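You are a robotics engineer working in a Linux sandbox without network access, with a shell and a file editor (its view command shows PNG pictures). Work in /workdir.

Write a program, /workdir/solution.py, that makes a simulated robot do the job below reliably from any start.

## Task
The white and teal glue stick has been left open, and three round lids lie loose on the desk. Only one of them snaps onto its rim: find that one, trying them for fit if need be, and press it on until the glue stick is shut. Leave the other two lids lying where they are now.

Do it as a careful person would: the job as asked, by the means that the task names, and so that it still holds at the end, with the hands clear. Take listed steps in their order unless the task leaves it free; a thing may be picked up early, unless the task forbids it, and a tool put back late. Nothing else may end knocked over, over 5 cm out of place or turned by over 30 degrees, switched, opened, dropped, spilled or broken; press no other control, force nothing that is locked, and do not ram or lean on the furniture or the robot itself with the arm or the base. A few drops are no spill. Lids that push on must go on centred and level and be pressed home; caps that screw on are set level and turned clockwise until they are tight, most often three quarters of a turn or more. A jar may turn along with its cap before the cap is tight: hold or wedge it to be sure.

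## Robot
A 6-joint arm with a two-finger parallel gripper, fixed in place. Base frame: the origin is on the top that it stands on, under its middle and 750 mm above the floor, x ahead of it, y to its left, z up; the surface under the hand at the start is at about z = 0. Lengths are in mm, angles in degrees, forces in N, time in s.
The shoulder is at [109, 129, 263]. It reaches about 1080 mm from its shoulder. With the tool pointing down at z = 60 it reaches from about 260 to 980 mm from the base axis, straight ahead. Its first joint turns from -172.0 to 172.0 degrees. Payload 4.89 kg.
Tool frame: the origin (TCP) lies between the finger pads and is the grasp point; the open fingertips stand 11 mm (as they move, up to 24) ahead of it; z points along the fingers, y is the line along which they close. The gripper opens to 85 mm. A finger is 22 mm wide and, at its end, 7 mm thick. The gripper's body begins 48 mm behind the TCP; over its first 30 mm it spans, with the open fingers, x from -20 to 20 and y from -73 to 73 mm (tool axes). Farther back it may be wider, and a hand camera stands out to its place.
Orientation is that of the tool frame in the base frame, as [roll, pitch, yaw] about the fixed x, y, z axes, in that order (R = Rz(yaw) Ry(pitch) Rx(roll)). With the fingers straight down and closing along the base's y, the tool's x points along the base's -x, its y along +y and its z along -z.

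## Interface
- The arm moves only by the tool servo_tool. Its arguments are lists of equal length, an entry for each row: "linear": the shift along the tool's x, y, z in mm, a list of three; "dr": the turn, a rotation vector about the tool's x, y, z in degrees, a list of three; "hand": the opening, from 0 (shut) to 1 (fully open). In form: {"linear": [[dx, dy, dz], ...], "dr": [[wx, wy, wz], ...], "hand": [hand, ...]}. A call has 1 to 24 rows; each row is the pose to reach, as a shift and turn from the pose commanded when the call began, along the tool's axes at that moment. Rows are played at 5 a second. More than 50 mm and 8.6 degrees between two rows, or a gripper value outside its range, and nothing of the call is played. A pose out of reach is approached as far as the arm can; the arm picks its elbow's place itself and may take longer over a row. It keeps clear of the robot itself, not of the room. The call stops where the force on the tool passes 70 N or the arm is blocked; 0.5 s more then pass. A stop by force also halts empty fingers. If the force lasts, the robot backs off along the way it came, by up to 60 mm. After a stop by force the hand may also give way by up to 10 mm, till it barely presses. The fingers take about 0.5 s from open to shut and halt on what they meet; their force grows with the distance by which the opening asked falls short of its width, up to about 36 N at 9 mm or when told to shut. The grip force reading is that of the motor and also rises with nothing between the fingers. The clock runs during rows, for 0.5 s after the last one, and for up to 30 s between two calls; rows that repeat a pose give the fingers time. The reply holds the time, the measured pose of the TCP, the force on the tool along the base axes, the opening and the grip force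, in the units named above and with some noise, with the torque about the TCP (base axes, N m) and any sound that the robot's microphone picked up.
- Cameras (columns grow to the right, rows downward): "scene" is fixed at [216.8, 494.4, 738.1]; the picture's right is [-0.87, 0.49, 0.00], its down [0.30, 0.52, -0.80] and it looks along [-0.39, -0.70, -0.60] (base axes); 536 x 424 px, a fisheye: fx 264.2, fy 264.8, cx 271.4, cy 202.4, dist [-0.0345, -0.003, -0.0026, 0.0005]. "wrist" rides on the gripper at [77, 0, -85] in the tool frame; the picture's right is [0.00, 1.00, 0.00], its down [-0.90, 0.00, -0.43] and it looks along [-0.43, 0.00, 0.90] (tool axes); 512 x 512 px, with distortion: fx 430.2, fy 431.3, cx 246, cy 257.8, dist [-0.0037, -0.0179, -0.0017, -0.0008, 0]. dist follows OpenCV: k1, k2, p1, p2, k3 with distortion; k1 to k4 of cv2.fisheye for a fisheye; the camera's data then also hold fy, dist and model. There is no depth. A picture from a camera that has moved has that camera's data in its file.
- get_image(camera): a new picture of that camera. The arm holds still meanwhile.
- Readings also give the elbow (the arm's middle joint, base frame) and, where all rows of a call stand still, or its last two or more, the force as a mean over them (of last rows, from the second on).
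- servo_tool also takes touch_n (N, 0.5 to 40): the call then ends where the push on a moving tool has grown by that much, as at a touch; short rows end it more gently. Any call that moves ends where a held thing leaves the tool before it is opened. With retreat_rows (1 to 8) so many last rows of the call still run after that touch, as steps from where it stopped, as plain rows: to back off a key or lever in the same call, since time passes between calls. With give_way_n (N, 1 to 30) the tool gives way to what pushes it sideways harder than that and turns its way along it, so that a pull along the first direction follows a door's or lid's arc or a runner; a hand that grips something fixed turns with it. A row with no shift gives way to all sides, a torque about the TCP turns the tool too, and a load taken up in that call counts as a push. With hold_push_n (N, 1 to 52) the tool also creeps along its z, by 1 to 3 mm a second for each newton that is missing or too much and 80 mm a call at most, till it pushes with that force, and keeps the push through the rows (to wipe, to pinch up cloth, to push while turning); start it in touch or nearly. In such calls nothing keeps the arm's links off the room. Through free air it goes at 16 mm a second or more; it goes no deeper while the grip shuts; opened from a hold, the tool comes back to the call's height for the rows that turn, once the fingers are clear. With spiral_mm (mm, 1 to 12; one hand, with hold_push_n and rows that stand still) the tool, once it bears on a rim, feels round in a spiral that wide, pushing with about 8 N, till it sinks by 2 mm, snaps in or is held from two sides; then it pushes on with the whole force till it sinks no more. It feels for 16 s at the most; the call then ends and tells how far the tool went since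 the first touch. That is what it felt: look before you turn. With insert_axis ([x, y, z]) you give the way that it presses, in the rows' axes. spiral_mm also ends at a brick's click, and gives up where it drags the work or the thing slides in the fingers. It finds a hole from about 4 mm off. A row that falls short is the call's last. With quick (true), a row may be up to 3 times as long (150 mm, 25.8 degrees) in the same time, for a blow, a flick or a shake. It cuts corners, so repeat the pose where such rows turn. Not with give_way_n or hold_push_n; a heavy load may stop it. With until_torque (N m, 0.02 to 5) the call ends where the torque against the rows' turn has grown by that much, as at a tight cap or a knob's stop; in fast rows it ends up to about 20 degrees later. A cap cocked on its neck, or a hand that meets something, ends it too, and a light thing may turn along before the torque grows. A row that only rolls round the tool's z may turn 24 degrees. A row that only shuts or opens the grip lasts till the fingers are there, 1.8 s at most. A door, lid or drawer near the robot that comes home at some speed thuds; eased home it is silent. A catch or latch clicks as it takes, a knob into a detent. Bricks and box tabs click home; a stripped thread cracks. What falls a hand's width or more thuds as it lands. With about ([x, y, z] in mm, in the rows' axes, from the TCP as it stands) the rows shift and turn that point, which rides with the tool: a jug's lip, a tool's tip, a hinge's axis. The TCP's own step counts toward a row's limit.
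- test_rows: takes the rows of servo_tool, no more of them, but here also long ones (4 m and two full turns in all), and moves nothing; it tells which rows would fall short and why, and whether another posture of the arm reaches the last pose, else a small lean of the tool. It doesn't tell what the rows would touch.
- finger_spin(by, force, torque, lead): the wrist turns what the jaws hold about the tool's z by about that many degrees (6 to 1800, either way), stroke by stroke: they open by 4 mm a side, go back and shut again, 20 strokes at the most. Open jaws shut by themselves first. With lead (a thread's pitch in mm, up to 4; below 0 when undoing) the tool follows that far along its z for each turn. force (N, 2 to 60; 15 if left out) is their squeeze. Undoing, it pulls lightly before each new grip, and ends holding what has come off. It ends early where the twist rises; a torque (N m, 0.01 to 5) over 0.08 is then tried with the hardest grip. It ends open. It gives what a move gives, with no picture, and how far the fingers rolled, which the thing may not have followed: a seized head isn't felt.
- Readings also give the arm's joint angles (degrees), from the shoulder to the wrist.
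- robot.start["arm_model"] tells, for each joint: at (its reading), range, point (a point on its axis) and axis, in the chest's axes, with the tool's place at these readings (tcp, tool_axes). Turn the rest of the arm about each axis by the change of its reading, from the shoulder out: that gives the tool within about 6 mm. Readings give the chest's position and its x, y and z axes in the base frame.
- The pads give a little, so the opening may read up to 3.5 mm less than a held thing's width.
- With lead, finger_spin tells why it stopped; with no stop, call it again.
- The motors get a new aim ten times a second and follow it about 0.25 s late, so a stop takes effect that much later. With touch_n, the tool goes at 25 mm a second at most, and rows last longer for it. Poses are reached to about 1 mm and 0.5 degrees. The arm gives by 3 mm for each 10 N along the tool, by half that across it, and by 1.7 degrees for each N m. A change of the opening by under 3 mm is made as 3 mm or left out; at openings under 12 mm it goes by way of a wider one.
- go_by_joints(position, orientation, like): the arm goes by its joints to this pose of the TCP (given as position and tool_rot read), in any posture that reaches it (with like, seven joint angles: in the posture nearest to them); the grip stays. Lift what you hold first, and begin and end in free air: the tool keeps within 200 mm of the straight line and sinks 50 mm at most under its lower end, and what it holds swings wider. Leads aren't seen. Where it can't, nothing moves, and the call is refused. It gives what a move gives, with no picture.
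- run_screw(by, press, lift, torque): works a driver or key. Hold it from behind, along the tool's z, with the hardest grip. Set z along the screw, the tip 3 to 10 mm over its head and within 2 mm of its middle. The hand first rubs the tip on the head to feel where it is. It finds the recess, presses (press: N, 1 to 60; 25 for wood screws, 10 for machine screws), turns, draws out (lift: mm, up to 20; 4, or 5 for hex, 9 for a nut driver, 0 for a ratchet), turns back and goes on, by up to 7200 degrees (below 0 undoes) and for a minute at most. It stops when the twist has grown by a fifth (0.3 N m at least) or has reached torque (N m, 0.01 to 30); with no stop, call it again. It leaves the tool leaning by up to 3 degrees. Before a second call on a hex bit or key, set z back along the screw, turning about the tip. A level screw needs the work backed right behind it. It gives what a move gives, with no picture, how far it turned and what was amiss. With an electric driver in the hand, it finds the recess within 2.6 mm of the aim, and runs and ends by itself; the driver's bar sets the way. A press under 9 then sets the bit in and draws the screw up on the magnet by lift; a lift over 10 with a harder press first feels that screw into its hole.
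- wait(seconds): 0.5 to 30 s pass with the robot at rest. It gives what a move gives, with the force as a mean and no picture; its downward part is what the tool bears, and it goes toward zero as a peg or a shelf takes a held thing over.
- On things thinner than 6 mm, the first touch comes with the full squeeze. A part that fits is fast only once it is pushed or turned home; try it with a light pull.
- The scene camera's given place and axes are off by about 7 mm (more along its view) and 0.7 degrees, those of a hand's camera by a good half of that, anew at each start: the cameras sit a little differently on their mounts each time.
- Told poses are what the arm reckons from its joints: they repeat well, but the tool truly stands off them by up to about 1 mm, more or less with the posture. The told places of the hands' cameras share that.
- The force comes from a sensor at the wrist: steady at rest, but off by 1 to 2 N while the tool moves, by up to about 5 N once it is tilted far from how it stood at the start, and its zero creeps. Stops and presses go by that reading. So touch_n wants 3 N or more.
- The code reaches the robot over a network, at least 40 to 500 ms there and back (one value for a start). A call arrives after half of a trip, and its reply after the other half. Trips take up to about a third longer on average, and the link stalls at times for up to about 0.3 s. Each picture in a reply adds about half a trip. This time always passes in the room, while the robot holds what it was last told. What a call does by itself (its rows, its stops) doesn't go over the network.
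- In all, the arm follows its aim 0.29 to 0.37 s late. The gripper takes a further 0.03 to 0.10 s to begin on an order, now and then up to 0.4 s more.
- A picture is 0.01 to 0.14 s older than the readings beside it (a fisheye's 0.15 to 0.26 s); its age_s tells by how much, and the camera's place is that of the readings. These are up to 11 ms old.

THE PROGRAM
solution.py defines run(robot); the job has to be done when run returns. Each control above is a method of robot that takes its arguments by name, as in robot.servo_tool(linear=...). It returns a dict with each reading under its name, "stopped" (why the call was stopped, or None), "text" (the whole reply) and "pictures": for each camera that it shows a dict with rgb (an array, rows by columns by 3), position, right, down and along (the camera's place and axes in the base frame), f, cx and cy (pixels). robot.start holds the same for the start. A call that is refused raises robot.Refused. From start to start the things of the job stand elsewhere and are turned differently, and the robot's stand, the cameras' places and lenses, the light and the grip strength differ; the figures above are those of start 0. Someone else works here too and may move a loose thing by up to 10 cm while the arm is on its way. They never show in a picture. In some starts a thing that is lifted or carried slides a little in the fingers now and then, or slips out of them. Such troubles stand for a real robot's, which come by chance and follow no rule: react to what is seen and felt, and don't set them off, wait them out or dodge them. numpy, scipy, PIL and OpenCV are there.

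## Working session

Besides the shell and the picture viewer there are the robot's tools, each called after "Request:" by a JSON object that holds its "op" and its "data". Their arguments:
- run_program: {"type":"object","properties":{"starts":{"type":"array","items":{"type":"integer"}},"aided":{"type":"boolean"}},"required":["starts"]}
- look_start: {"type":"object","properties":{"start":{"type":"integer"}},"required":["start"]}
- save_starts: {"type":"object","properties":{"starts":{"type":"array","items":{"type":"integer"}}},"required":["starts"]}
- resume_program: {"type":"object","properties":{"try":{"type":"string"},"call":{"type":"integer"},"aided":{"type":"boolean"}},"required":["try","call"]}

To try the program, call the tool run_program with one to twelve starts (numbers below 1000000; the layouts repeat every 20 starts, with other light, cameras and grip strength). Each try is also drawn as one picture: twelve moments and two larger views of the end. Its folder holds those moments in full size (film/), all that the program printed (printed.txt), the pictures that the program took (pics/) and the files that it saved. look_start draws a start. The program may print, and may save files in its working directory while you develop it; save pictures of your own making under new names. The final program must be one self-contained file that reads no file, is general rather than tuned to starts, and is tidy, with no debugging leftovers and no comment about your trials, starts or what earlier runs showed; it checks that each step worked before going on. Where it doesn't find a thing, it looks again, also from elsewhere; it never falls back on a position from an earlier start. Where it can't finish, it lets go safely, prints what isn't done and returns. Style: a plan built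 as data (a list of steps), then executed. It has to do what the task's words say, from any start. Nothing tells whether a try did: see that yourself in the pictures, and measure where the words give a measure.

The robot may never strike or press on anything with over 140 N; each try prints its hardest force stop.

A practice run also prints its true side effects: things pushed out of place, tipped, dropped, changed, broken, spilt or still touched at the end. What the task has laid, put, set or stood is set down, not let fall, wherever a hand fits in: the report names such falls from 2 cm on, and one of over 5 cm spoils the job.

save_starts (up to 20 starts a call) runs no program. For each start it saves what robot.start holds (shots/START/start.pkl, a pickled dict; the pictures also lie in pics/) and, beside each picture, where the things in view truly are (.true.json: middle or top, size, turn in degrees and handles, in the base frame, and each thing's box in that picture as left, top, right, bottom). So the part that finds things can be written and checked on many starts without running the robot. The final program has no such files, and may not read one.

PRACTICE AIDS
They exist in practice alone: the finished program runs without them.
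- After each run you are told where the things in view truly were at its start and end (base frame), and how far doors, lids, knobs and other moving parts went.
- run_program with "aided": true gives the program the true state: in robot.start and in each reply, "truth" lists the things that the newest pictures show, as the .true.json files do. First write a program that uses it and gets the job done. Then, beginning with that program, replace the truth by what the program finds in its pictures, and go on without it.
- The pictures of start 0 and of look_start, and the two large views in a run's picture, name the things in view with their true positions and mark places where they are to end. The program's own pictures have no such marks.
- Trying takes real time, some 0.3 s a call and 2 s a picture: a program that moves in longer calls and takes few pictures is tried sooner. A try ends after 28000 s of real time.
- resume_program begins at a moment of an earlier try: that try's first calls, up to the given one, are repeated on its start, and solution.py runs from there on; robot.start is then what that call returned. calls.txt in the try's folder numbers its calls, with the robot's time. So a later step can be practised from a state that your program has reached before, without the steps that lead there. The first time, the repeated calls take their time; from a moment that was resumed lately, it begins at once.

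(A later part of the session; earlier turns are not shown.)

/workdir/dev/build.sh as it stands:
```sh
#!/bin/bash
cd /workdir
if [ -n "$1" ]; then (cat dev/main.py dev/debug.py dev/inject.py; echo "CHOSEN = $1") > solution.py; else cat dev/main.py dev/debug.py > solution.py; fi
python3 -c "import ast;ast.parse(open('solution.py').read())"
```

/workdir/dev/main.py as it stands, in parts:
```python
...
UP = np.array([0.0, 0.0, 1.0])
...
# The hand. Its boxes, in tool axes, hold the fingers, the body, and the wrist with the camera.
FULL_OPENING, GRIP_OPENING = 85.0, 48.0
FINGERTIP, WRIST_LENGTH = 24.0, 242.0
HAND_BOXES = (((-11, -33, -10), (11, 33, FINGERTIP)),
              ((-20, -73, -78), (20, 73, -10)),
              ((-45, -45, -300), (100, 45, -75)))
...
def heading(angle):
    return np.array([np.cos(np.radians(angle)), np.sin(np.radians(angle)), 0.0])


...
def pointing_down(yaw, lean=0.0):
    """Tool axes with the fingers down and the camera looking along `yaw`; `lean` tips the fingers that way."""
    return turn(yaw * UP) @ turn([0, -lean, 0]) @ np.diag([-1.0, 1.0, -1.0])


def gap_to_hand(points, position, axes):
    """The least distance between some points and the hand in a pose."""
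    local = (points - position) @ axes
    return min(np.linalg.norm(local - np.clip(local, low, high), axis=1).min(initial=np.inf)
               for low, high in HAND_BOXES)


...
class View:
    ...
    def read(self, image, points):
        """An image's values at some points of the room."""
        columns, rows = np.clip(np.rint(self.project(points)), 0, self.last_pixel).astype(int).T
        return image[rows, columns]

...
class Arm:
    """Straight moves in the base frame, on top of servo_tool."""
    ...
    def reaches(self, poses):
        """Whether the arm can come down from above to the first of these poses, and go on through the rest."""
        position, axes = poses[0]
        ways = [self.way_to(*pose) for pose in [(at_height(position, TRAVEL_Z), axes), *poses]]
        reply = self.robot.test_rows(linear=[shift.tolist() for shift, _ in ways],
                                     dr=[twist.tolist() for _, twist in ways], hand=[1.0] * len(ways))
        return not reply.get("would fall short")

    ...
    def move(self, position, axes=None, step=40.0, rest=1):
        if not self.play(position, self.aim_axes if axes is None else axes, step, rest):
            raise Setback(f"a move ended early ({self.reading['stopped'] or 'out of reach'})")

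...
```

View /workdir/runs/021_start6/film.png

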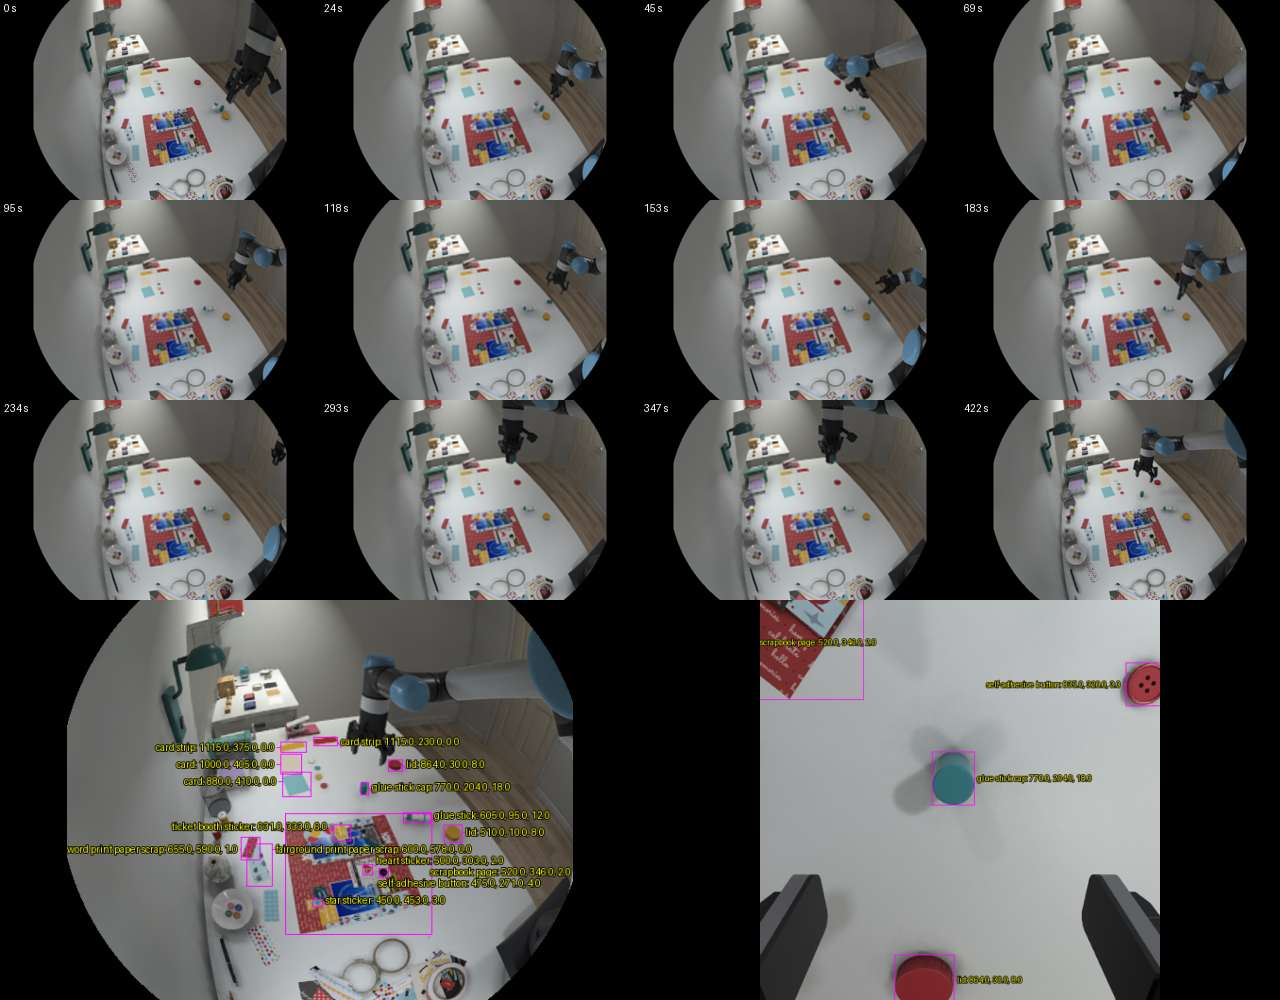

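```bash
cd /workdir; python3 - <<'EOF'
s=open('dev/main.py').read()
s=s.replace('FULL_OPENING, GRIP_OPENING = 85.0, 48.0','FULL_OPENING, GRIP_OPENING = 85.0, 40.0')
s=s.replace('(((-11, -33, -10), (11, 33, FINGERTIP)),','(((-11, -30, -10), (11, 30, FINGERTIP)),')
open('dev/main.py','w').write(s)
EOF
for s in 9 12 7 8; do echo "=== $s"; grep -E "INJECT|left the tool|choose|between f|setback|offset|press " runs/021_start$s/log.txt | cut -c1-130; done
dev/build.sh "{10:'tumble',11:'edge',15:'edge',19:'transit',1:'tumble'}"
```

```text
=== 9
INJECT after measure_cap
  between fingers 0.85
  between fingers 0.82
  choose 0 of 24 poses 3 room 16.6 at [517.8   -4.61  32.52] z-axis [ 0.19  0.54 -0.82]
  between fingers 0.81
  choose 0 of 8 poses 3 room 13.4 at [517.74  -3.51  26.62] z-axis [ 0.19  0.54 -0.82]
  between fingers 0.74
  choose 0 of 23 poses 1 room 49.2 at [522.76   9.64  26.65] z-axis [ 0.  0. -1.]
  between fingers 0.86
  offset_from_neck [ 0.02 -0.  ] z=108.9
  offset_from_neck [ 0.03 -0.1 ] z=76.8
== press the cap home
  press True snapped=True pos=[355.1 -53.6  88.7] push=2.5
=== 12
  choose 0 of 23 poses 1 room 23.5 at [569.64  11.11  26.81] z-axis [ 0.  0. -1.]
  between fingers 0.81
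INJECT before hover
setback: Setback('the cap has left the fingers')
  choose 21 of 23 poses 1 room 3.2 at [519.56  32.14  42.15] z-axis [ 0.  0. -1.]
  between fingers 0.55
  offset_from_neck [ 0.07 -0.12] z=109.5
  offset_from_neck [0.4  0.29] z=76.3
  offset_from_neck [-0.69 -0.2 ] z=76.3
  offset_from_neck [0.22 0.23] z=76.3
== press the cap home
  press True snapped=True pos=[371.1 110.7  88. ] push=-0.1
=== 7
  choose 0 of 23 poses 1 room 44.5 at [571.17  10.04  27.11] z-axis [ 0.  0. -1.]
  between fingers 0.87
INJECT before hover
  offset_from_neck [-70.51  59.62] z=107.9
  offset_from_neck [ 0.5  -0.24] z=107.9
  offset_from_neck [ 0.93 -0.34] z=76.5
  offset_from_neck [-0.54  0.19] z=76.3
  offset_from_neck [-0.49  0.2 ] z=76.4
== press the cap home
  press True snapped=True pos=[476.7  99.1  89.6] push=1.9
=== 8
INJECT after measure_cap
  choose 10 of 23 poses 1 room 12.3 at [599.47 -41.01  27.35] z-axis [ 0.  0. -1.]
  between fingers 0.0
setback: Setback('the cap is not between the fingers')
  choose 7 of 23 poses 1 room 15.5 at [569.77   9.22  26.74] z-axis [ 0.  0. -1.]
  between fingers 0.89
  offset_from_neck [0.06 0.81] z=107.9
  offset_from_neck [-0.17  0.14] z=76.6
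== press the cap home
  press True snapped=True pos=[567.7 -70.5  87.4] push=20.0
```

Request:
{"op": "run_program", "data": {"starts": [10,11,15,19,1], "aided": true}}

```text
start 10: the program ran to its end; ended at 201 s after 103 calls; force stops 0; side effects: none; picture: runs/022_start10/film.png
truly, at the start (base frame, mm): glue stick middle [474.0, 51.0, 41.0], turned -45.0 degrees; glue stick cap middle [570.0, 10.0, 18.0], turned 0.0 degrees; lid middle [747.0, 30.0, 8.0], turned 0.0 degrees; lid middle [397.0, 10.0, 8.0], turned 0.0 degrees
truly, at the end (base frame, mm): glue stick middle [474.0, 51.0, 41.0], turned -46.0 degrees; glue stick cap middle [474.0, 51.0, 80.0], turned -91.0 degrees; lid middle [397.0, 10.0, 8.0], turned 0.0 degrees; self-adhesive button middle [475.0, 271.0, 4.0], turned 20.0 degrees; lid middle [747.0, 30.0, 8.0], turned 0.0 degrees; long piece of twine middle [580.0, 328.0, 5.0]; scrapbook page middle [520.0, 346.0, 2.0], turned -5.0 degrees; ticket booth sticker middle [631.0, 333.0, 6.0], turned 0.0 degrees; film strip paper middle [210.0, 243.0, 0.0], its own corners [[202.0, 216.0, 0.0], [234.0, 227.0, 0.0], [219.0, 270.0, 0.0], [186.0, 260.0, 0.0]], 100% lying open; paper camera middle [188.0, 243.0, 2.0], its own corners [[166.0, 225.0, 2.0], [192.0, 214.0, 2.0], [210.0, 261.0, 2.0], [185.0, 272.0, 3.0]], 100% lying open; black paper offcut middle [164.0, 216.0, 0.0], its own corners [[157.0, 175.0, 0.0], [199.0, 208.0, 0.0], [175.0, 254.0, 0.0], [123.0, 226.0, 0.0]], 100% lying open; brown tape roll middle [264.0, 337.0, 3.0], turned 0.0 degrees; round paper tag middle [171.0, 277.0, 3.0], its own corners [[152.0, 257.0, 2.0], [192.0, 257.0, 3.0], [190.0, 297.0, 4.0], [149.0, 297.0, 3.0]], 100%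 lying open; white tape roll middle [132.0, 244.0, 7.0], turned 0.0 degrees; backing card middle [148.0, 269.0, 2.0], its own corners [[77.0, 222.0, 1.0], [204.0, 208.0, 1.0], [220.0, 314.0, 3.0], [89.0, 331.0, 4.0]], 100% lying open; paper ticket middle [131.0, 245.0, 2.0], its own corners [[123.0, 226.0, 2.0], [153.0, 245.0, 2.0], [140.0, 264.0, 3.0], [110.0, 244.0, 2.0]], 100% lying open
scene tumble
Could not slip the cap over the neck: the cap has left the fingers.
The glue stick is shut.

start 11: the program ran to its end; ended at 169 s after 99 calls; force stops 0; side effects: none; picture: runs/022_start11/film.png
truly, at the start (base frame, mm): glue stick middle [393.0, -79.0, 41.0], turned 9.0 degrees; self-adhesive button middle [475.0, 271.0, 4.0], turned 20.0 degrees; short piece of twine middle [463.0, 291.0, 3.0]; heart sticker middle [500.0, 303.0, 2.0], turned 0.0 degrees; long piece of twine middle [580.0, 328.0, 5.0]; scrapbook page middle [520.0, 346.0, 2.0], turned -5.0 degrees; ticket booth sticker middle [631.0, 333.0, 6.0], turned 0.0 degrees; glue stick cap middle [570.0, 10.0, 18.0], turned 0.0 degrees; lid middle [670.0, 85.0, 8.0], turned 0.0 degrees; lid middle [320.0, 65.0, 8.0], turned 0.0 degrees; star sticker middle [450.0, 453.0, 3.0], turned 0.0 degrees; brown tape roll middle [264.0, 337.0, 3.0], turned 0.0 degrees; film strip paper middle [210.0, 243.0, 0.0], its own corners [[202.0, 216.0, 0.0], [234.0, 227.0, 0.0], [219.0, 270.0, 0.0], [186.0, 260.0, 0.0]], 100% lying open
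truly, at the end (base frame, mm): glue stick middle [392.0, -79.0, 41.0], turned 9.0 degrees; glue stick cap middle [392.0, -79.0, 80.0], turned -59.0 degrees; lid middle [320.0, 65.0, 8.0], turned 0.0 degrees; lid middle [670.0, 85.0, 8.0], turned 0.0 degrees; self-adhesive button middle [475.0, 271.0, 4.0], turned 20.0 degrees; film strip paper middle [210.0, 243.0, 0.0], its own corners [[202.0, 216.0, 0.0], [234.0, 227.0, 0.0], [219.0, 270.0, 0.0], [186.0, 260.0, 0.0]], 100% lying open; black paper offcut middle [164.0, 216.0, 0.0], its own corners [[157.0, 175.0, 0.0], [199.0, 208.0, 0.0], [175.0, 254.0, 0.0], [123.0, 226.0, 0.0]], 100% lying open; short piece of twine middle [463.0, 291.0, 3.0]; paper camera middle [188.0, 243.0, 2.0], its own corners [[166.0, 225.0, 2.0], [192.0, 214.0, 2.0], [210.0, 261.0, 2.0], [185.0, 272.0, 3.0]], 100% lying open; heart sticker middle [500.0, 303.0, 2.0], turned 0.0 degrees; seat ticket middle [139.0, 242.0, 2.0], its own corners [[117.0, 230.0, 2.0], [164.0, 235.0, 2.0], [161.0, 252.0, 2.0], [114.0, 251.0, 2.0]], 100% lying open; white tape roll middle [132.0, 244.0, 7.0], turned 0.0 degrees; starry paper card middle [124.0, 238.0, 1.0], its own corners [[89.0, 217.0, 1.0], [164.0, 212.0, 1.0], [159.0, 260.0, 2.0], [84.0, 262.0, 2.0]], 100% lying open; paper ticket middle [131.0, 245.0, 2.0], its own corners [[123.0, 226.0, 2.0], [153.0, 245.0, 2.0], [140.0, 264.0, 3.0], [110.0, 244.0, 2.0]], 100% lying open; round paper tag middle [171.0, 277.0, 3.0], its own corners [[152.0, 257.0, 2.0], [192.0, 257.0, 3.0], [190.0, 297.0, 4.0], [149.0, 297.0, 3.0]], 100% lying open
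scene edge
Could not slip the cap over the neck: the cap has left the fingers.
The glue stick is shut.

start 15: the program ran to its end; ended at 142 s after 79 calls; force stops 0; side effects: glue stick/cap tipped; picture: runs/022_start15/film.png
truly, at the start (base frame, mm): glue stick middle [396.0, 60.0, 41.0], turned -112.0 degrees; short piece of twine middle [463.0, 291.0, 3.0]; self-adhesive button middle [475.0, 271.0, 4.0], turned 20.0 degrees; heart sticker middle [500.0, 303.0, 2.0], turned 0.0 degrees; scrapbook page middle [520.0, 346.0, 2.0], turned -5.0 degrees; long piece of twine middle [580.0, 328.0, 5.0]; star sticker middle [450.0, 453.0, 3.0], turned 0.0 degrees; ticket booth sticker middle [631.0, 333.0, 6.0], turned 0.0 degrees; wide white paper strip middle [259.0, 476.0, 4.0], its own corners [[227.0, 456.0, 6.0], [239.0, 445.0, 8.0], [281.0, 505.0, 1.0], [227.0, 456.0, 6.0]], 100% lying open; lid middle [320.0, 79.0, 8.0], turned 0.0 degrees; narrow white paper strip middle [250.0, 472.0, 5.0], its own corners [[222.0, 443.0, 9.0], [284.0, 492.0, 4.0], [279.0, 502.0, 1.0], [216.0, 451.0, 7.0]], 100% lying open; small black paper scrap middle [286.0, 502.0, 0.0], its own corners [[279.0, 489.0, 0.0], [299.0, 499.0, 0.0], [294.0, 515.0, 0.0], [273.0, 503.0, 0.0]], 100% lying open; checked paper scrap middle [470.0, 562.0, 0.0], its own corners [[425.0, 551.0, 0.0], [509.0, 538.0, 0.0], [515.0, 573.0, 0.0], [431.0, 586.0, 0.0]], 100% lying open; scalloped paper offcut middle [241.0, 480.0, 3.0], its own corners [[197.0, 428.0, 9.0], [295.0, 507.0, 3.0], [286.0, 520.0, 0.0], [191.0, 466.0, 2.0]], 100% lying open
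truly, at the end (base frame, mm): glue stick middle [396.0, 60.0, 41.0], turned -112.0 degrees; glue stick cap middle [416.0, 83.0, 12.0], turned -95.0 degrees; lid middle [320.0, 79.0, 8.0], turned 0.0 degrees; self-adhesive button middle [475.0, 271.0, 4.0], turned 20.0 degrees; short piece of twine middle [463.0, 291.0, 3.0]; lid middle [670.0, 99.0, 8.0], turned 0.0 degrees; heart sticker middle [500.0, 303.0, 2.0], turned 0.0 degrees; long piece of twine middle [580.0, 328.0, 5.0]; scrapbook page middle [520.0, 346.0, 2.0], turned -5.0 degrees; ticket booth sticker middle [631.0, 333.0, 6.0], turned 0.0 degrees; star sticker middle [450.0, 453.0, 3.0], turned 0.0 degrees
scene edge
Could not take the cap: a move ended early (stopped in row 7: the held thing left the tool; the commanded pose is now the measured one).
Could not slip the cap over the neck: the cap has left the fingers.
Could not stand the cap up: the hand has no clear way there.
Could not stand the cap up: the hand has no clear way there.
Could not stand the cap up: the hand has no clear way there.
Could not stand the cap up: the hand has no clear way there.
Could not stand the cap up: the hand has no clear way there.
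Could not stand the cap up: the hand has no clear way there.
Could not stand the cap up: the hand has no clear way there.
Could not stand the cap up: the hand has no clear way there.
Not done: the glue stick is still open.

start 19: the program ran to its end; ended at 85 s after 51 calls; force stops 0; side effects: none; picture: runs/022_start19/film.png
truly, at the start (base frame, mm): glue stick middle [458.0, -429.0, 41.0], turned 82.0 degrees; lid middle [267.0, -309.0, 8.0], turned 135.0 degrees; glue stick cap middle [226.0, -240.0, 18.0], turned 135.0 degrees; self-adhesive button middle [109.0, -492.0, 4.0], turned 155.0 degrees; short piece of twine middle [103.0, -515.0, 3.0]; scrapbook page middle [24.0, -514.0, 2.0], turned 130.0 degrees; film strip paper middle [316.0, -660.0, 0.0], its own corners [[341.0, -646.0, 0.0], [310.0, -631.0, 0.0], [291.0, -673.0, 0.0], [321.0, -688.0, 0.0]], 100% lying open; black paper offcut middle [368.0, -673.0, 0.0], its own corners [[401.0, -649.0, 0.0], [348.0, -643.0, 0.0], [333.0, -692.0, 0.0], [390.0, -709.0, 0.0]], 100% lying open; lid middle [528.0, -542.0, 8.0], turned 135.0 degrees; backing card middle [342.0, -722.0, 2.0], its own corners [[425.0, -739.0, 1.0], [345.0, -639.0, 1.0], [259.0, -703.0, 3.0], [339.0, -807.0, 4.0]], 100% lying open; sheet of clear wrapping film middle [346.0, -723.0, 1.0], its own corners [[435.0, -743.0, 0.0], [351.0, -631.0, 0.0], [254.0, -701.0, 2.0], [344.0, -815.0, 3.0]], 100% lying open
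truly, at the end (base frame, mm): glue stick cap middle [178.0, -219.0, 18.0], turned 132.0 degrees; lid middle [267.0, -309.0, 8.0], turned 135.0 degrees; scrapbook page middle [24.0, -514.0, 2.0], turned 130.0 degrees
scene transit
Could not slip the cap over the neck: the cap has left the fingers.
Could not measure the cap: a move ended early (out of reach).
Could not measure the cap: a move ended early (out of reach).
Could not measure the cap: a move ended early (out of reach).
Could not measure the cap: a move ended early (out of reach).
Could not measure the cap: a move ended early (out of reach).
Could not measure the cap: a move ended early (out of reach).
Could not measure the cap: a move ended early (out of reach).
Could not measure the cap: a move ended early (out of reach).
Could not measure the cap: a move ended early (out of reach).
Not done: the glue stick is still open.

start 1: the program ran to its end; ended at 272 s after 136 calls; force stops 0; side effects: none; picture: runs/022_start1/film.png
truly, at the start (base frame, mm): glue stick middle [552.0, -469.0, 41.0], turned 135.0 degrees; glue stick cap middle [226.0, -240.0, 18.0], turned 135.0 degrees; lid middle [270.0, -313.0, 8.0], turned 135.0 degrees
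truly, at the end (base frame, mm): glue stick middle [552.0, -469.0, 41.0], turned 135.0 degrees; glue stick cap middle [552.0, -469.0, 80.0], turned -66.0 degrees; lid middle [532.0, -546.0, 8.0], turned 135.0 degrees; white tape roll middle [371.0, -716.0, 7.0], turned 135.0 degrees; lid middle [271.0, -313.0, 8.0], turned 135.0 degrees; backing card middle [342.0, -722.0, 2.0], its own corners [[425.0, -739.0, 1.0], [345.0, -639.0, 1.0], [259.0, -703.0, 3.0], [339.0, -807.0, 4.0]], 100% lying open
scene tumble
Could not slip the cap over the neck: the cap has left the fingers.
The glue stick is shut.
```

```bash
cd /workdir; grep -n -A42 "def take_cap" dev/job_v2.py | cut -c1-150; grep -n -A8 "def rise\|def set_opening\|def hand" dev/job_v2.py | cut -c1-150; grep -E "INJECT|left the tool|choose|between f|setback|short|gripped|picture \[" runs/022_start15/log.txt | cut -c1-170 | head -24;  grep -E "short" runs/022_start19/log.txt | cut -c1-170 | head
```

```text
198:    def take_cap(self):
199-        arm = self.arm
200-        for _ in range(4):
201-            arm.travel(at_height(self.cap.foot, TRAVEL_Z), pointing_down(arm.outward(self.cap.foot)))
202-            view = self.look()
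203-            seen = self.best(view, CAP, self.cap)
204-            if seen is None:
205-                raise self.lose_cap(self.cap.foot)
206-            self.cap = replace(seen.body, foot=at_height(seen.body.foot, 0))
207-            if flat_distance(self.cap.foot, arm.position) < 15:
208-                break
209-        arm.move(at_height(self.cap.foot, 115), pointing_down(self.grip_yaw(view)), opening=GRIP_OPENING)
210-        if not arm.move(at_height(self.cap.foot, GRIP_Z), step=5, touch_n=5):
211-            raise Setback("the hand met something on its way down to the cap")
212-        view = self.look()
213-        seen = self.best(view, CAP, self.cap)
214-        if seen is None or flat_distance(seen.body.foot, arm.position) > 4:
215-            raise self.lose_cap(self.cap.foot)
216-        arm.set_opening(0.0)
217-        note("grip", arm.reading["gripper_width"], arm.reading["grasp_force"], arm.position)
218-        position, axes = arm.pose_in(view)
219-        self.held = Body(CAP, axes.T @ (seen.body.foot - position), axes.T @ UP)
220-        self.cap = None
221-        self.cap_in_hand(self.look())
222-        arm.move(at_height(arm.aim, TRAVEL_Z), step=20)
223-        self.cap_in_hand(self.look())
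224-
225-    def held_cap(self, position, axes):
226-        return Body(CAP, position + axes @ self.held.foot, axes @ self.held.axis)
227-
228-    def cap_in_hand(self, view):
229-        arm = self.arm
230-        position, axes = arm.pose_in(view)
231-        if not 20 < arm.reading["gripper_width"] < 28:
232-            note("width", arm.reading["text"])
233-            raise self.lose_cap(arm.position)
234-        none = np.zeros(3)
235-        ways = np.array([np.r_[2 * axes[:, 0], none], np.r_[axes[:, 1], none],
236-                         np.r_[3 * axes[:, 2], none], np.r_[none, 0.1 * axes[:, 1]]])
237-        seen = view.fit(self.held_cap(position, axes), ways, (20, 10, 4, 2))
238-        self.held = Body(CAP, axes.T @ (seen.body.foot - position), axes.T @ seen.body.axis)
239-        note("held", self.held.foot.round(2), self.held.axis.round(3), round(seen.quality, 2), round(seen.spread, 2))
240-        return seen.body
77:    def set_opening(self, opening):
78-        self.move(self.aim, opening=opening)
79-
80-    def nudge(self, point, by):
81-        """Shifts a point of the tool sideways; by swinging the wrist where that is a small way, as it is finer."""
82-        if np.linalg.norm(by) > 1.3:
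83-            return self.move(self.aim + by)
84-        wrist = self.aim - WRIST_LENGTH * self.aim_axes[:, 2]
85-        lever = point - wrist
[2] picture [('ick', [396.0, 60.0, 41.0], 0), ('cap', [570.0, 10.0, 18.0], 0)]
[14] picture [('cap', [570.0, 10.0, 18.0], 0)]
  choose 0 of 23 poses 1 room 53.4 at [570.74  10.19  26.93] z-axis [ 0.  0. -1.]
  between fingers 0.86
  gripped 24.4 28.8
[21] t=35.5 heard=None pos=[570.6, 10.2, 145.0] F=[-0.1, 0.1, -0.3] w=0.0 stopped=stopped in row 7: the held thing left the tool; the commanded pose is now the measured o
setback: Setback('a move ended early (stopped in row 7: the held thing left the tool; the commanded pose is now the measured one)')
[25] picture [('ick', [396.0, 60.0, 41.0], 0), ('cap', [568.0, -9.0, 18.0], 0)]
[27] picture [('cap', [568.0, -9.0, 18.0], 0)]
  choose 0 of 23 poses 1 room 56.1 at [568.27  -9.16  26.81] z-axis [ 0.  0. -1.]
  between fingers 0.86
  gripped 24.8 28.7
[37] picture [('cap', [567.0, -9.0, 136.0], 0)]
[39] picture [('ick', [396.0, 60.0, 41.0], 0), ('cap', [394.0, 59.0, 126.0], 0)]
INJECT after hover
setback: Setback('the cap has left the fingers')
[47] picture [('ick', [396.0, 60.0, 41.0], 0), ('cap', [416.0, 83.0, 12.0], 90)]
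setback: Setback('the hand has no clear way there')
setback: Setback('the hand has no clear way there')
setback: Setback('the hand has no clear way there')
setback: Setback('the hand has no clear way there')
setback: Setback('the hand has no clear way there')
setback: Setback('the hand has no clear way there')
setback: Setback('the hand has no clear way there')
```

```bash
cd /workdir; grep -hE "left the tool" runs/0*/log.txt | cut -c1-150;  grep -n -B2 -A3 "left the tool" runs/020_start4/log.txt | cut -c1-170; grep -h -E "held|cap in|in hand|see_held" runs/016_start*/log.txt | head -12 | cut -c1-150
```

```text
[51] t=91.3 heard=thud pos=[603.9, -38.4, 197.9] F=[0.3, 0.2, 0.9] w=0.0 stopped=stopped in row 7: the held thing left the tool; the commanded pose is
setback: Setback('a move ended early (stopped in row 7: the held thing left the tool; the commanded pose is now the measured one)')
[21] t=37.8 heard=thud pos=[515.1, -3.4, 214.8] F=[0.2, 0.0, -0.3] w=0.0 stopped=stopped in row 6: the held thing left the tool; the commanded pose is
setback: Setback('a move ended early (stopped in row 6: the held thing left the tool; the commanded pose is now the measured one)')
[25] t=48.6 heard=None pos=[601.3, -14.6, 62.8] F=[-0.6, -0.2, 0.0] w=0.0 stopped=stopped in row 22: the held thing left the tool; the commanded pose 
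[41] t=80.1 heard=thud pos=[577.0, 42.5, 183.2] F=[-0.9, -0.5, -0.7] w=0.0 stopped=stopped in row 11: the held thing left the tool; the commanded pose
setback: Setback('a move ended early (stopped in row 11: the held thing left the tool; the commanded pose is now the measured one)')
[60] t=112.6 heard=thud pos=[638.9, 122.9, 145.3] F=[-1.3, -0.1, -0.8] w=0.0 stopped=stopped in row 11: the held thing left the tool; the commanded po
setback: Setback('a move ended early (stopped in row 11: the held thing left the tool; the commanded pose is now the measured one)')
[21] t=40.4 heard=None pos=[569.4, 10.5, 128.2] F=[-0.4, -0.2, -0.5] w=0.0 stopped=stopped in row 6: the held thing left the tool; the commanded pose 
setback: Setback('a move ended early (stopped in row 6: the held thing left the tool; the commanded pose is now the measured one)')
[24] t=42.9 heard=thud pos=[494.6, -14.8, 151.1] F=[0.8, 0.6, -1.5] w=0.0 stopped=stopped in row 10: the held thing left the tool; the commanded pose 
setback: Setback('a move ended early (stopped in row 10: the held thing left the tool; the commanded pose is now the measured one)')
[41] t=76.4 heard=thud pos=[488.5, 37.9, 191.7] F=[0.4, 0.1, -0.4] w=0.0 stopped=stopped in row 9: the held thing left the tool; the commanded pose is
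setback: Setback('a move ended early (stopped in row 9: the held thing left the tool; the commanded pose is now the measured one)')
[20] t=39.6 heard=None pos=[565.2, -2.1, 145.2] F=[0.0, 1.0, 1.0] w=0.0 stopped=stopped in row 7: the held thing left the tool; the commanded pose is 
setback: Setback('a move ended early (stopped in row 7: the held thing left the tool; the commanded pose is now the measured one)')
[39] t=75.6 heard=thud pos=[623.8, 15.7, 174.9] F=[-0.6, 0.7, 0.3] w=0.0 stopped=stopped in row 5: the held thing left the tool; the commanded pose is
setback: Setback('a move ended early (stopped in row 5: the held thing left the tool; the commanded pose is now the measured one)')
[21] t=35.5 heard=None pos=[570.6, 10.2, 145.0] F=[-0.1, 0.1, -0.3] w=0.0 stopped=stopped in row 7: the held thing left the tool; the commanded pose i
setback: Setback('a move ended early (stopped in row 7: the held thing left the tool; the commanded pose is now the measured one)')
30-[18] picture 
31-  between fingers 0.78
32:[20] t=39.6 heard=None pos=[565.2, -2.1, 145.2] F=[0.0, 1.0, 1.0] w=0.0 stopped=stopped in row 7: the held thing left the tool; the commanded pose is now the measured 
33-  gripped 0.0 28.6
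34:setback: Setback('a move ended early (stopped in row 7: the held thing left the tool; the commanded pose is now the measured one)')
35-== free the hand
36-== find the glue stick and its cap
37-[24] picture [('ick', [544.0, 51.0, 41.0], 0), ('cap', [588.0, 35.0, 13.0], 90)]
--
55-[37] picture [('ick', [544.0, 51.0, 41.0], 0), ('cap', [598.0, 48.0, 180.0], 36)]
56-  choose 29 of 64 room 25.4 at [653.46 -22.68  35.17] z-axis [ 0.21  0.54 -0.82]
57:[39] t=75.6 heard=thud pos=[623.8, 15.7, 174.9] F=[-0.6, 0.7, 0.3] w=0.0 stopped=stopped in row 5: the held thing left the tool; the commanded pose is now the measured
58:setback: Setback('a move ended early (stopped in row 5: the held thing left the tool; the commanded pose is now the measured one)')
59-== free the hand
60-== find the glue stick and its cap
61-[43] picture [('ick', [544.0, 51.0, 41.0], 0), ('cap', [628.0, 41.0, 13.0], 90)]
held [-0.57  0.33 27.93] [-0.01 -0.   -1.  ] 0.55 0.37
held [-0.74  0.22 28.03] [-0.01 -0.   -1.  ] 0.57 0.32
held [-0.73  0.24 28.  ] [-0.01 -0.   -1.  ] 0.58 0.31
held [ 0.3  -0.14 28.85] [-0.01 -0.   -1.  ] 0.65 0.24
held [ 0.31 -0.12 28.82] [-0. -0. -1.] 0.67 0.2
held [ 0.31 -0.1  28.87] [-0.01 -0.   -1.  ] 0.64 0.23
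held [-0.11 -0.83 28.97] [-0.  0. -1.] 0.65 0.21
held [-0.16 -0.85 28.96] [ 0.  0. -1.] 0.63 0.2
held [-0.11 -0.88 28.8 ] [ 0.01  0.   -1.  ] 0.62 0.18
held [ 0.19 -0.65 28.5 ] [-0.01  0.   -1.  ] 0.58 0.29
held [ 0.18 -0.54 28.44] [-0.  0. -1.] 0.61 0.26
held [ 0.18 -0.55 28.43] [-0.  0. -1.] 0.68 0.18
```

```bash
cd /workdir; cat > /tmp/cov.py <<'EOF'
import sys; sys.path.insert(0,'/workdir/dev')
from main import *
import main
np.set_printoptions(suppress=True,precision=0,linewidth=160)
def room(obst,r,pos,axes,half):
    main.HAND_BOXES=(((-11,-half,-10),(11,half,24)),)+HAND_BOXES[1:]
    return gap_to_hand(obst,pos,axes)-r
mid=np.array([0,0,12.7])
for name,R,H in (('stick',12.7,69),('lid',25,0)):
  for fam,yaws,leans,sh in (('now',(0,180),(0,-25,25),0),('shift',(0,180),(0,-25,25),0.3),('ends',(0,90,180,270),(0,-25,25),0.3),('ends,no shift',(0,90,180,270),(0,-25,25),0.)):
    print(name,fam)
    for gap in (0,5,10,20):
        row=[]
        for a in range(0,91,15):
            # obstacle centre at a given gap from the cap's footprint
            for d in np.arange(20,90,.5):
                c=d*heading(a)
                if np.linalg.norm(c[:2]-np.clip(c[:2],[-17.75,-12.7],[17.75,12.7]))-R>=gap: break
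            if H: obst,r=c+np.linspace(0,H,9)[:,None]*UP,R
            else: obst,r=np.array([c+R*heading(b)+15*UP for b in range(0,360,10)]),0
            row.append(max(room(obst,r,mid-sh*l*heading(y)-(13.5+.15*abs(l))*pointing_down(y,l)[:,2],pointing_down(y,l),35 if y%180 else 30) for y in yaws for l in leans))
        print('  gap',gap,np.array(row))
EOF
python3 /tmp/cov.py
(sed -n '1,/^class Step/p' dev/main.py | head -n -1; cat <<'EOF'
def run(robot):
    arm = Arm(robot)
    arm.move(arm.first_axis + np.array([380., 0, 200]), pointing_down(0))
    for z, lean in ((145, 0), (27, 0), (30, -25), (30, 25)):
        for swing in (-110, -55, 0, 55, 110):
            row = ''
            for r in (200, 230, 260, 290, 320, 860, 900, 940):
                p = arm.first_axis + r * heading(-20) + z * UP
                row += '+' if arm.reaches([(p, pointing_down(-20 + swing, lean))]) else '.'
            print(z, lean, swing, row)
EOF
) > solution.py
```

```text
stick now
  gap 0 [  5.   6.   5.  -1.  -9. -13. -13.]
  gap 5 [ 10.  10.   9.   2.  -7. -12. -13.]
  gap 10 [ 15.  15.  13.   6.  -3.  -9. -13.]
  gap 20 [ 25.  25.  22.  15.   7.  -6. -13.]
stick shift
  gap 0 [ 13.  13.  12.   6.  -3. -10. -13.]
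  gap 5 [ 18.  18.  16.  10.   0.  -9. -12.]
  gap 10 [ 23.  23.  21.  13.   4.  -5. -10.]
  gap 20 [ 33.  33.  29.  22.  13.   1. -10.]
stick ends
  gap 0 [13. 13. 12.  6.  8.  8.  8.]
  gap 5 [18. 18. 16. 10. 13. 13. 13.]
  gap 10 [23. 23. 21. 13. 18. 18. 18.]
  gap 20 [33. 33. 29. 22. 27. 28. 28.]
stick ends,no shift
  gap 0 [ 5.  6.  5. -1.  0.  0.  0.]
  gap 5 [10. 10.  9.  2.  5.  5.  5.]
  gap 10 [15. 15. 13.  6. 10. 10. 10.]
  gap 20 [25. 25. 22. 15. 19. 20. 20.]
lid now
  gap 0 [7. 7. 5. 0. 0. 0. 0.]
  gap 5 [12. 12.  9.  2.  0.  0.  0.]
  gap 10 [17. 17. 13.  6.  0.  0.  0.]
  gap 20 [27. 27. 22. 15.  8.  3.  3.]
lid shift
  gap 0 [13. 13. 11.  4.  0.  0.  0.]
  gap 5 [18. 18. 15.  8.  0.  0.  0.]
  gap 10 [23. 23. 19. 12.  4.  0.  0.]
  gap 20 [33. 33. 28. 20. 13.  5.  3.]
lid ends
  gap 0 [13. 13. 11.  4.  8.  9.  9.]
  gap 5 [18. 18. 15.  8. 12. 13. 13.]
  gap 10 [23. 23. 19. 12. 17. 18. 18.]
  gap 20 [33. 33. 28. 20. 25. 28. 28.]
lid ends,no shift
  gap 0 [7. 7. 5. 0. 2. 2. 2.]
  gap 5 [12. 12.  9.  2.  6.  7.  7.]
  gap 10 [17. 17. 13.  6. 11. 12. 12.]
  gap 20 [27. 27. 22. 15. 19. 22. 22.]
```

Request:
{"op": "run_program", "data": {"starts": [9], "aided": true}}

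```text
start 9: the program ran to its end; ended at 34 s after 161 calls; force stops 0; side effects: none; picture: runs/023_start9/film.png
truly, at the start (base frame, mm): glue stick middle [355.0, -53.0, 41.0], turned 45.0 degrees; lid middle [270.0, -52.0, 8.0], turned 0.0 degrees; glue stick cap middle [520.0, 10.0, 18.0], turned 0.0 degrees
truly, at the end (base frame, mm): glue stick middle [355.0, -53.0, 41.0], turned 45.0 degrees; glue stick cap middle [520.0, 10.0, 18.0], turned 0.0 degrees; lid middle [270.0, -52.0, 8.0], turned 0.0 degrees; lid middle [620.0, -32.0, 8.0], turned 0.0 degrees; scrapbook page middle [470.0, 346.0, 2.0], turned -5.0 degrees
145 0 -110 .++++++.
145 0 -55 .++++++.
145 0 0 ..+++++.
145 0 55 ..+++++.
145 0 110 .++++++.
27 0 -110 ...++++.
27 0 -55 ...++++.
27 0 0 ...++++.
27 0 55 ...++++.
27 0 110 ...++++.
30 -25 -110 ....++++
30 -25 -55 .++++...
30 -25 0 +++++...
30 -25 55 .++++...
30 -25 110 ....++++
30 25 -110 ..++++..
30 25 -55 .....+++
30 25 0 .....+++
30 25 55 .....+++
30 25 110 .+++++..
```

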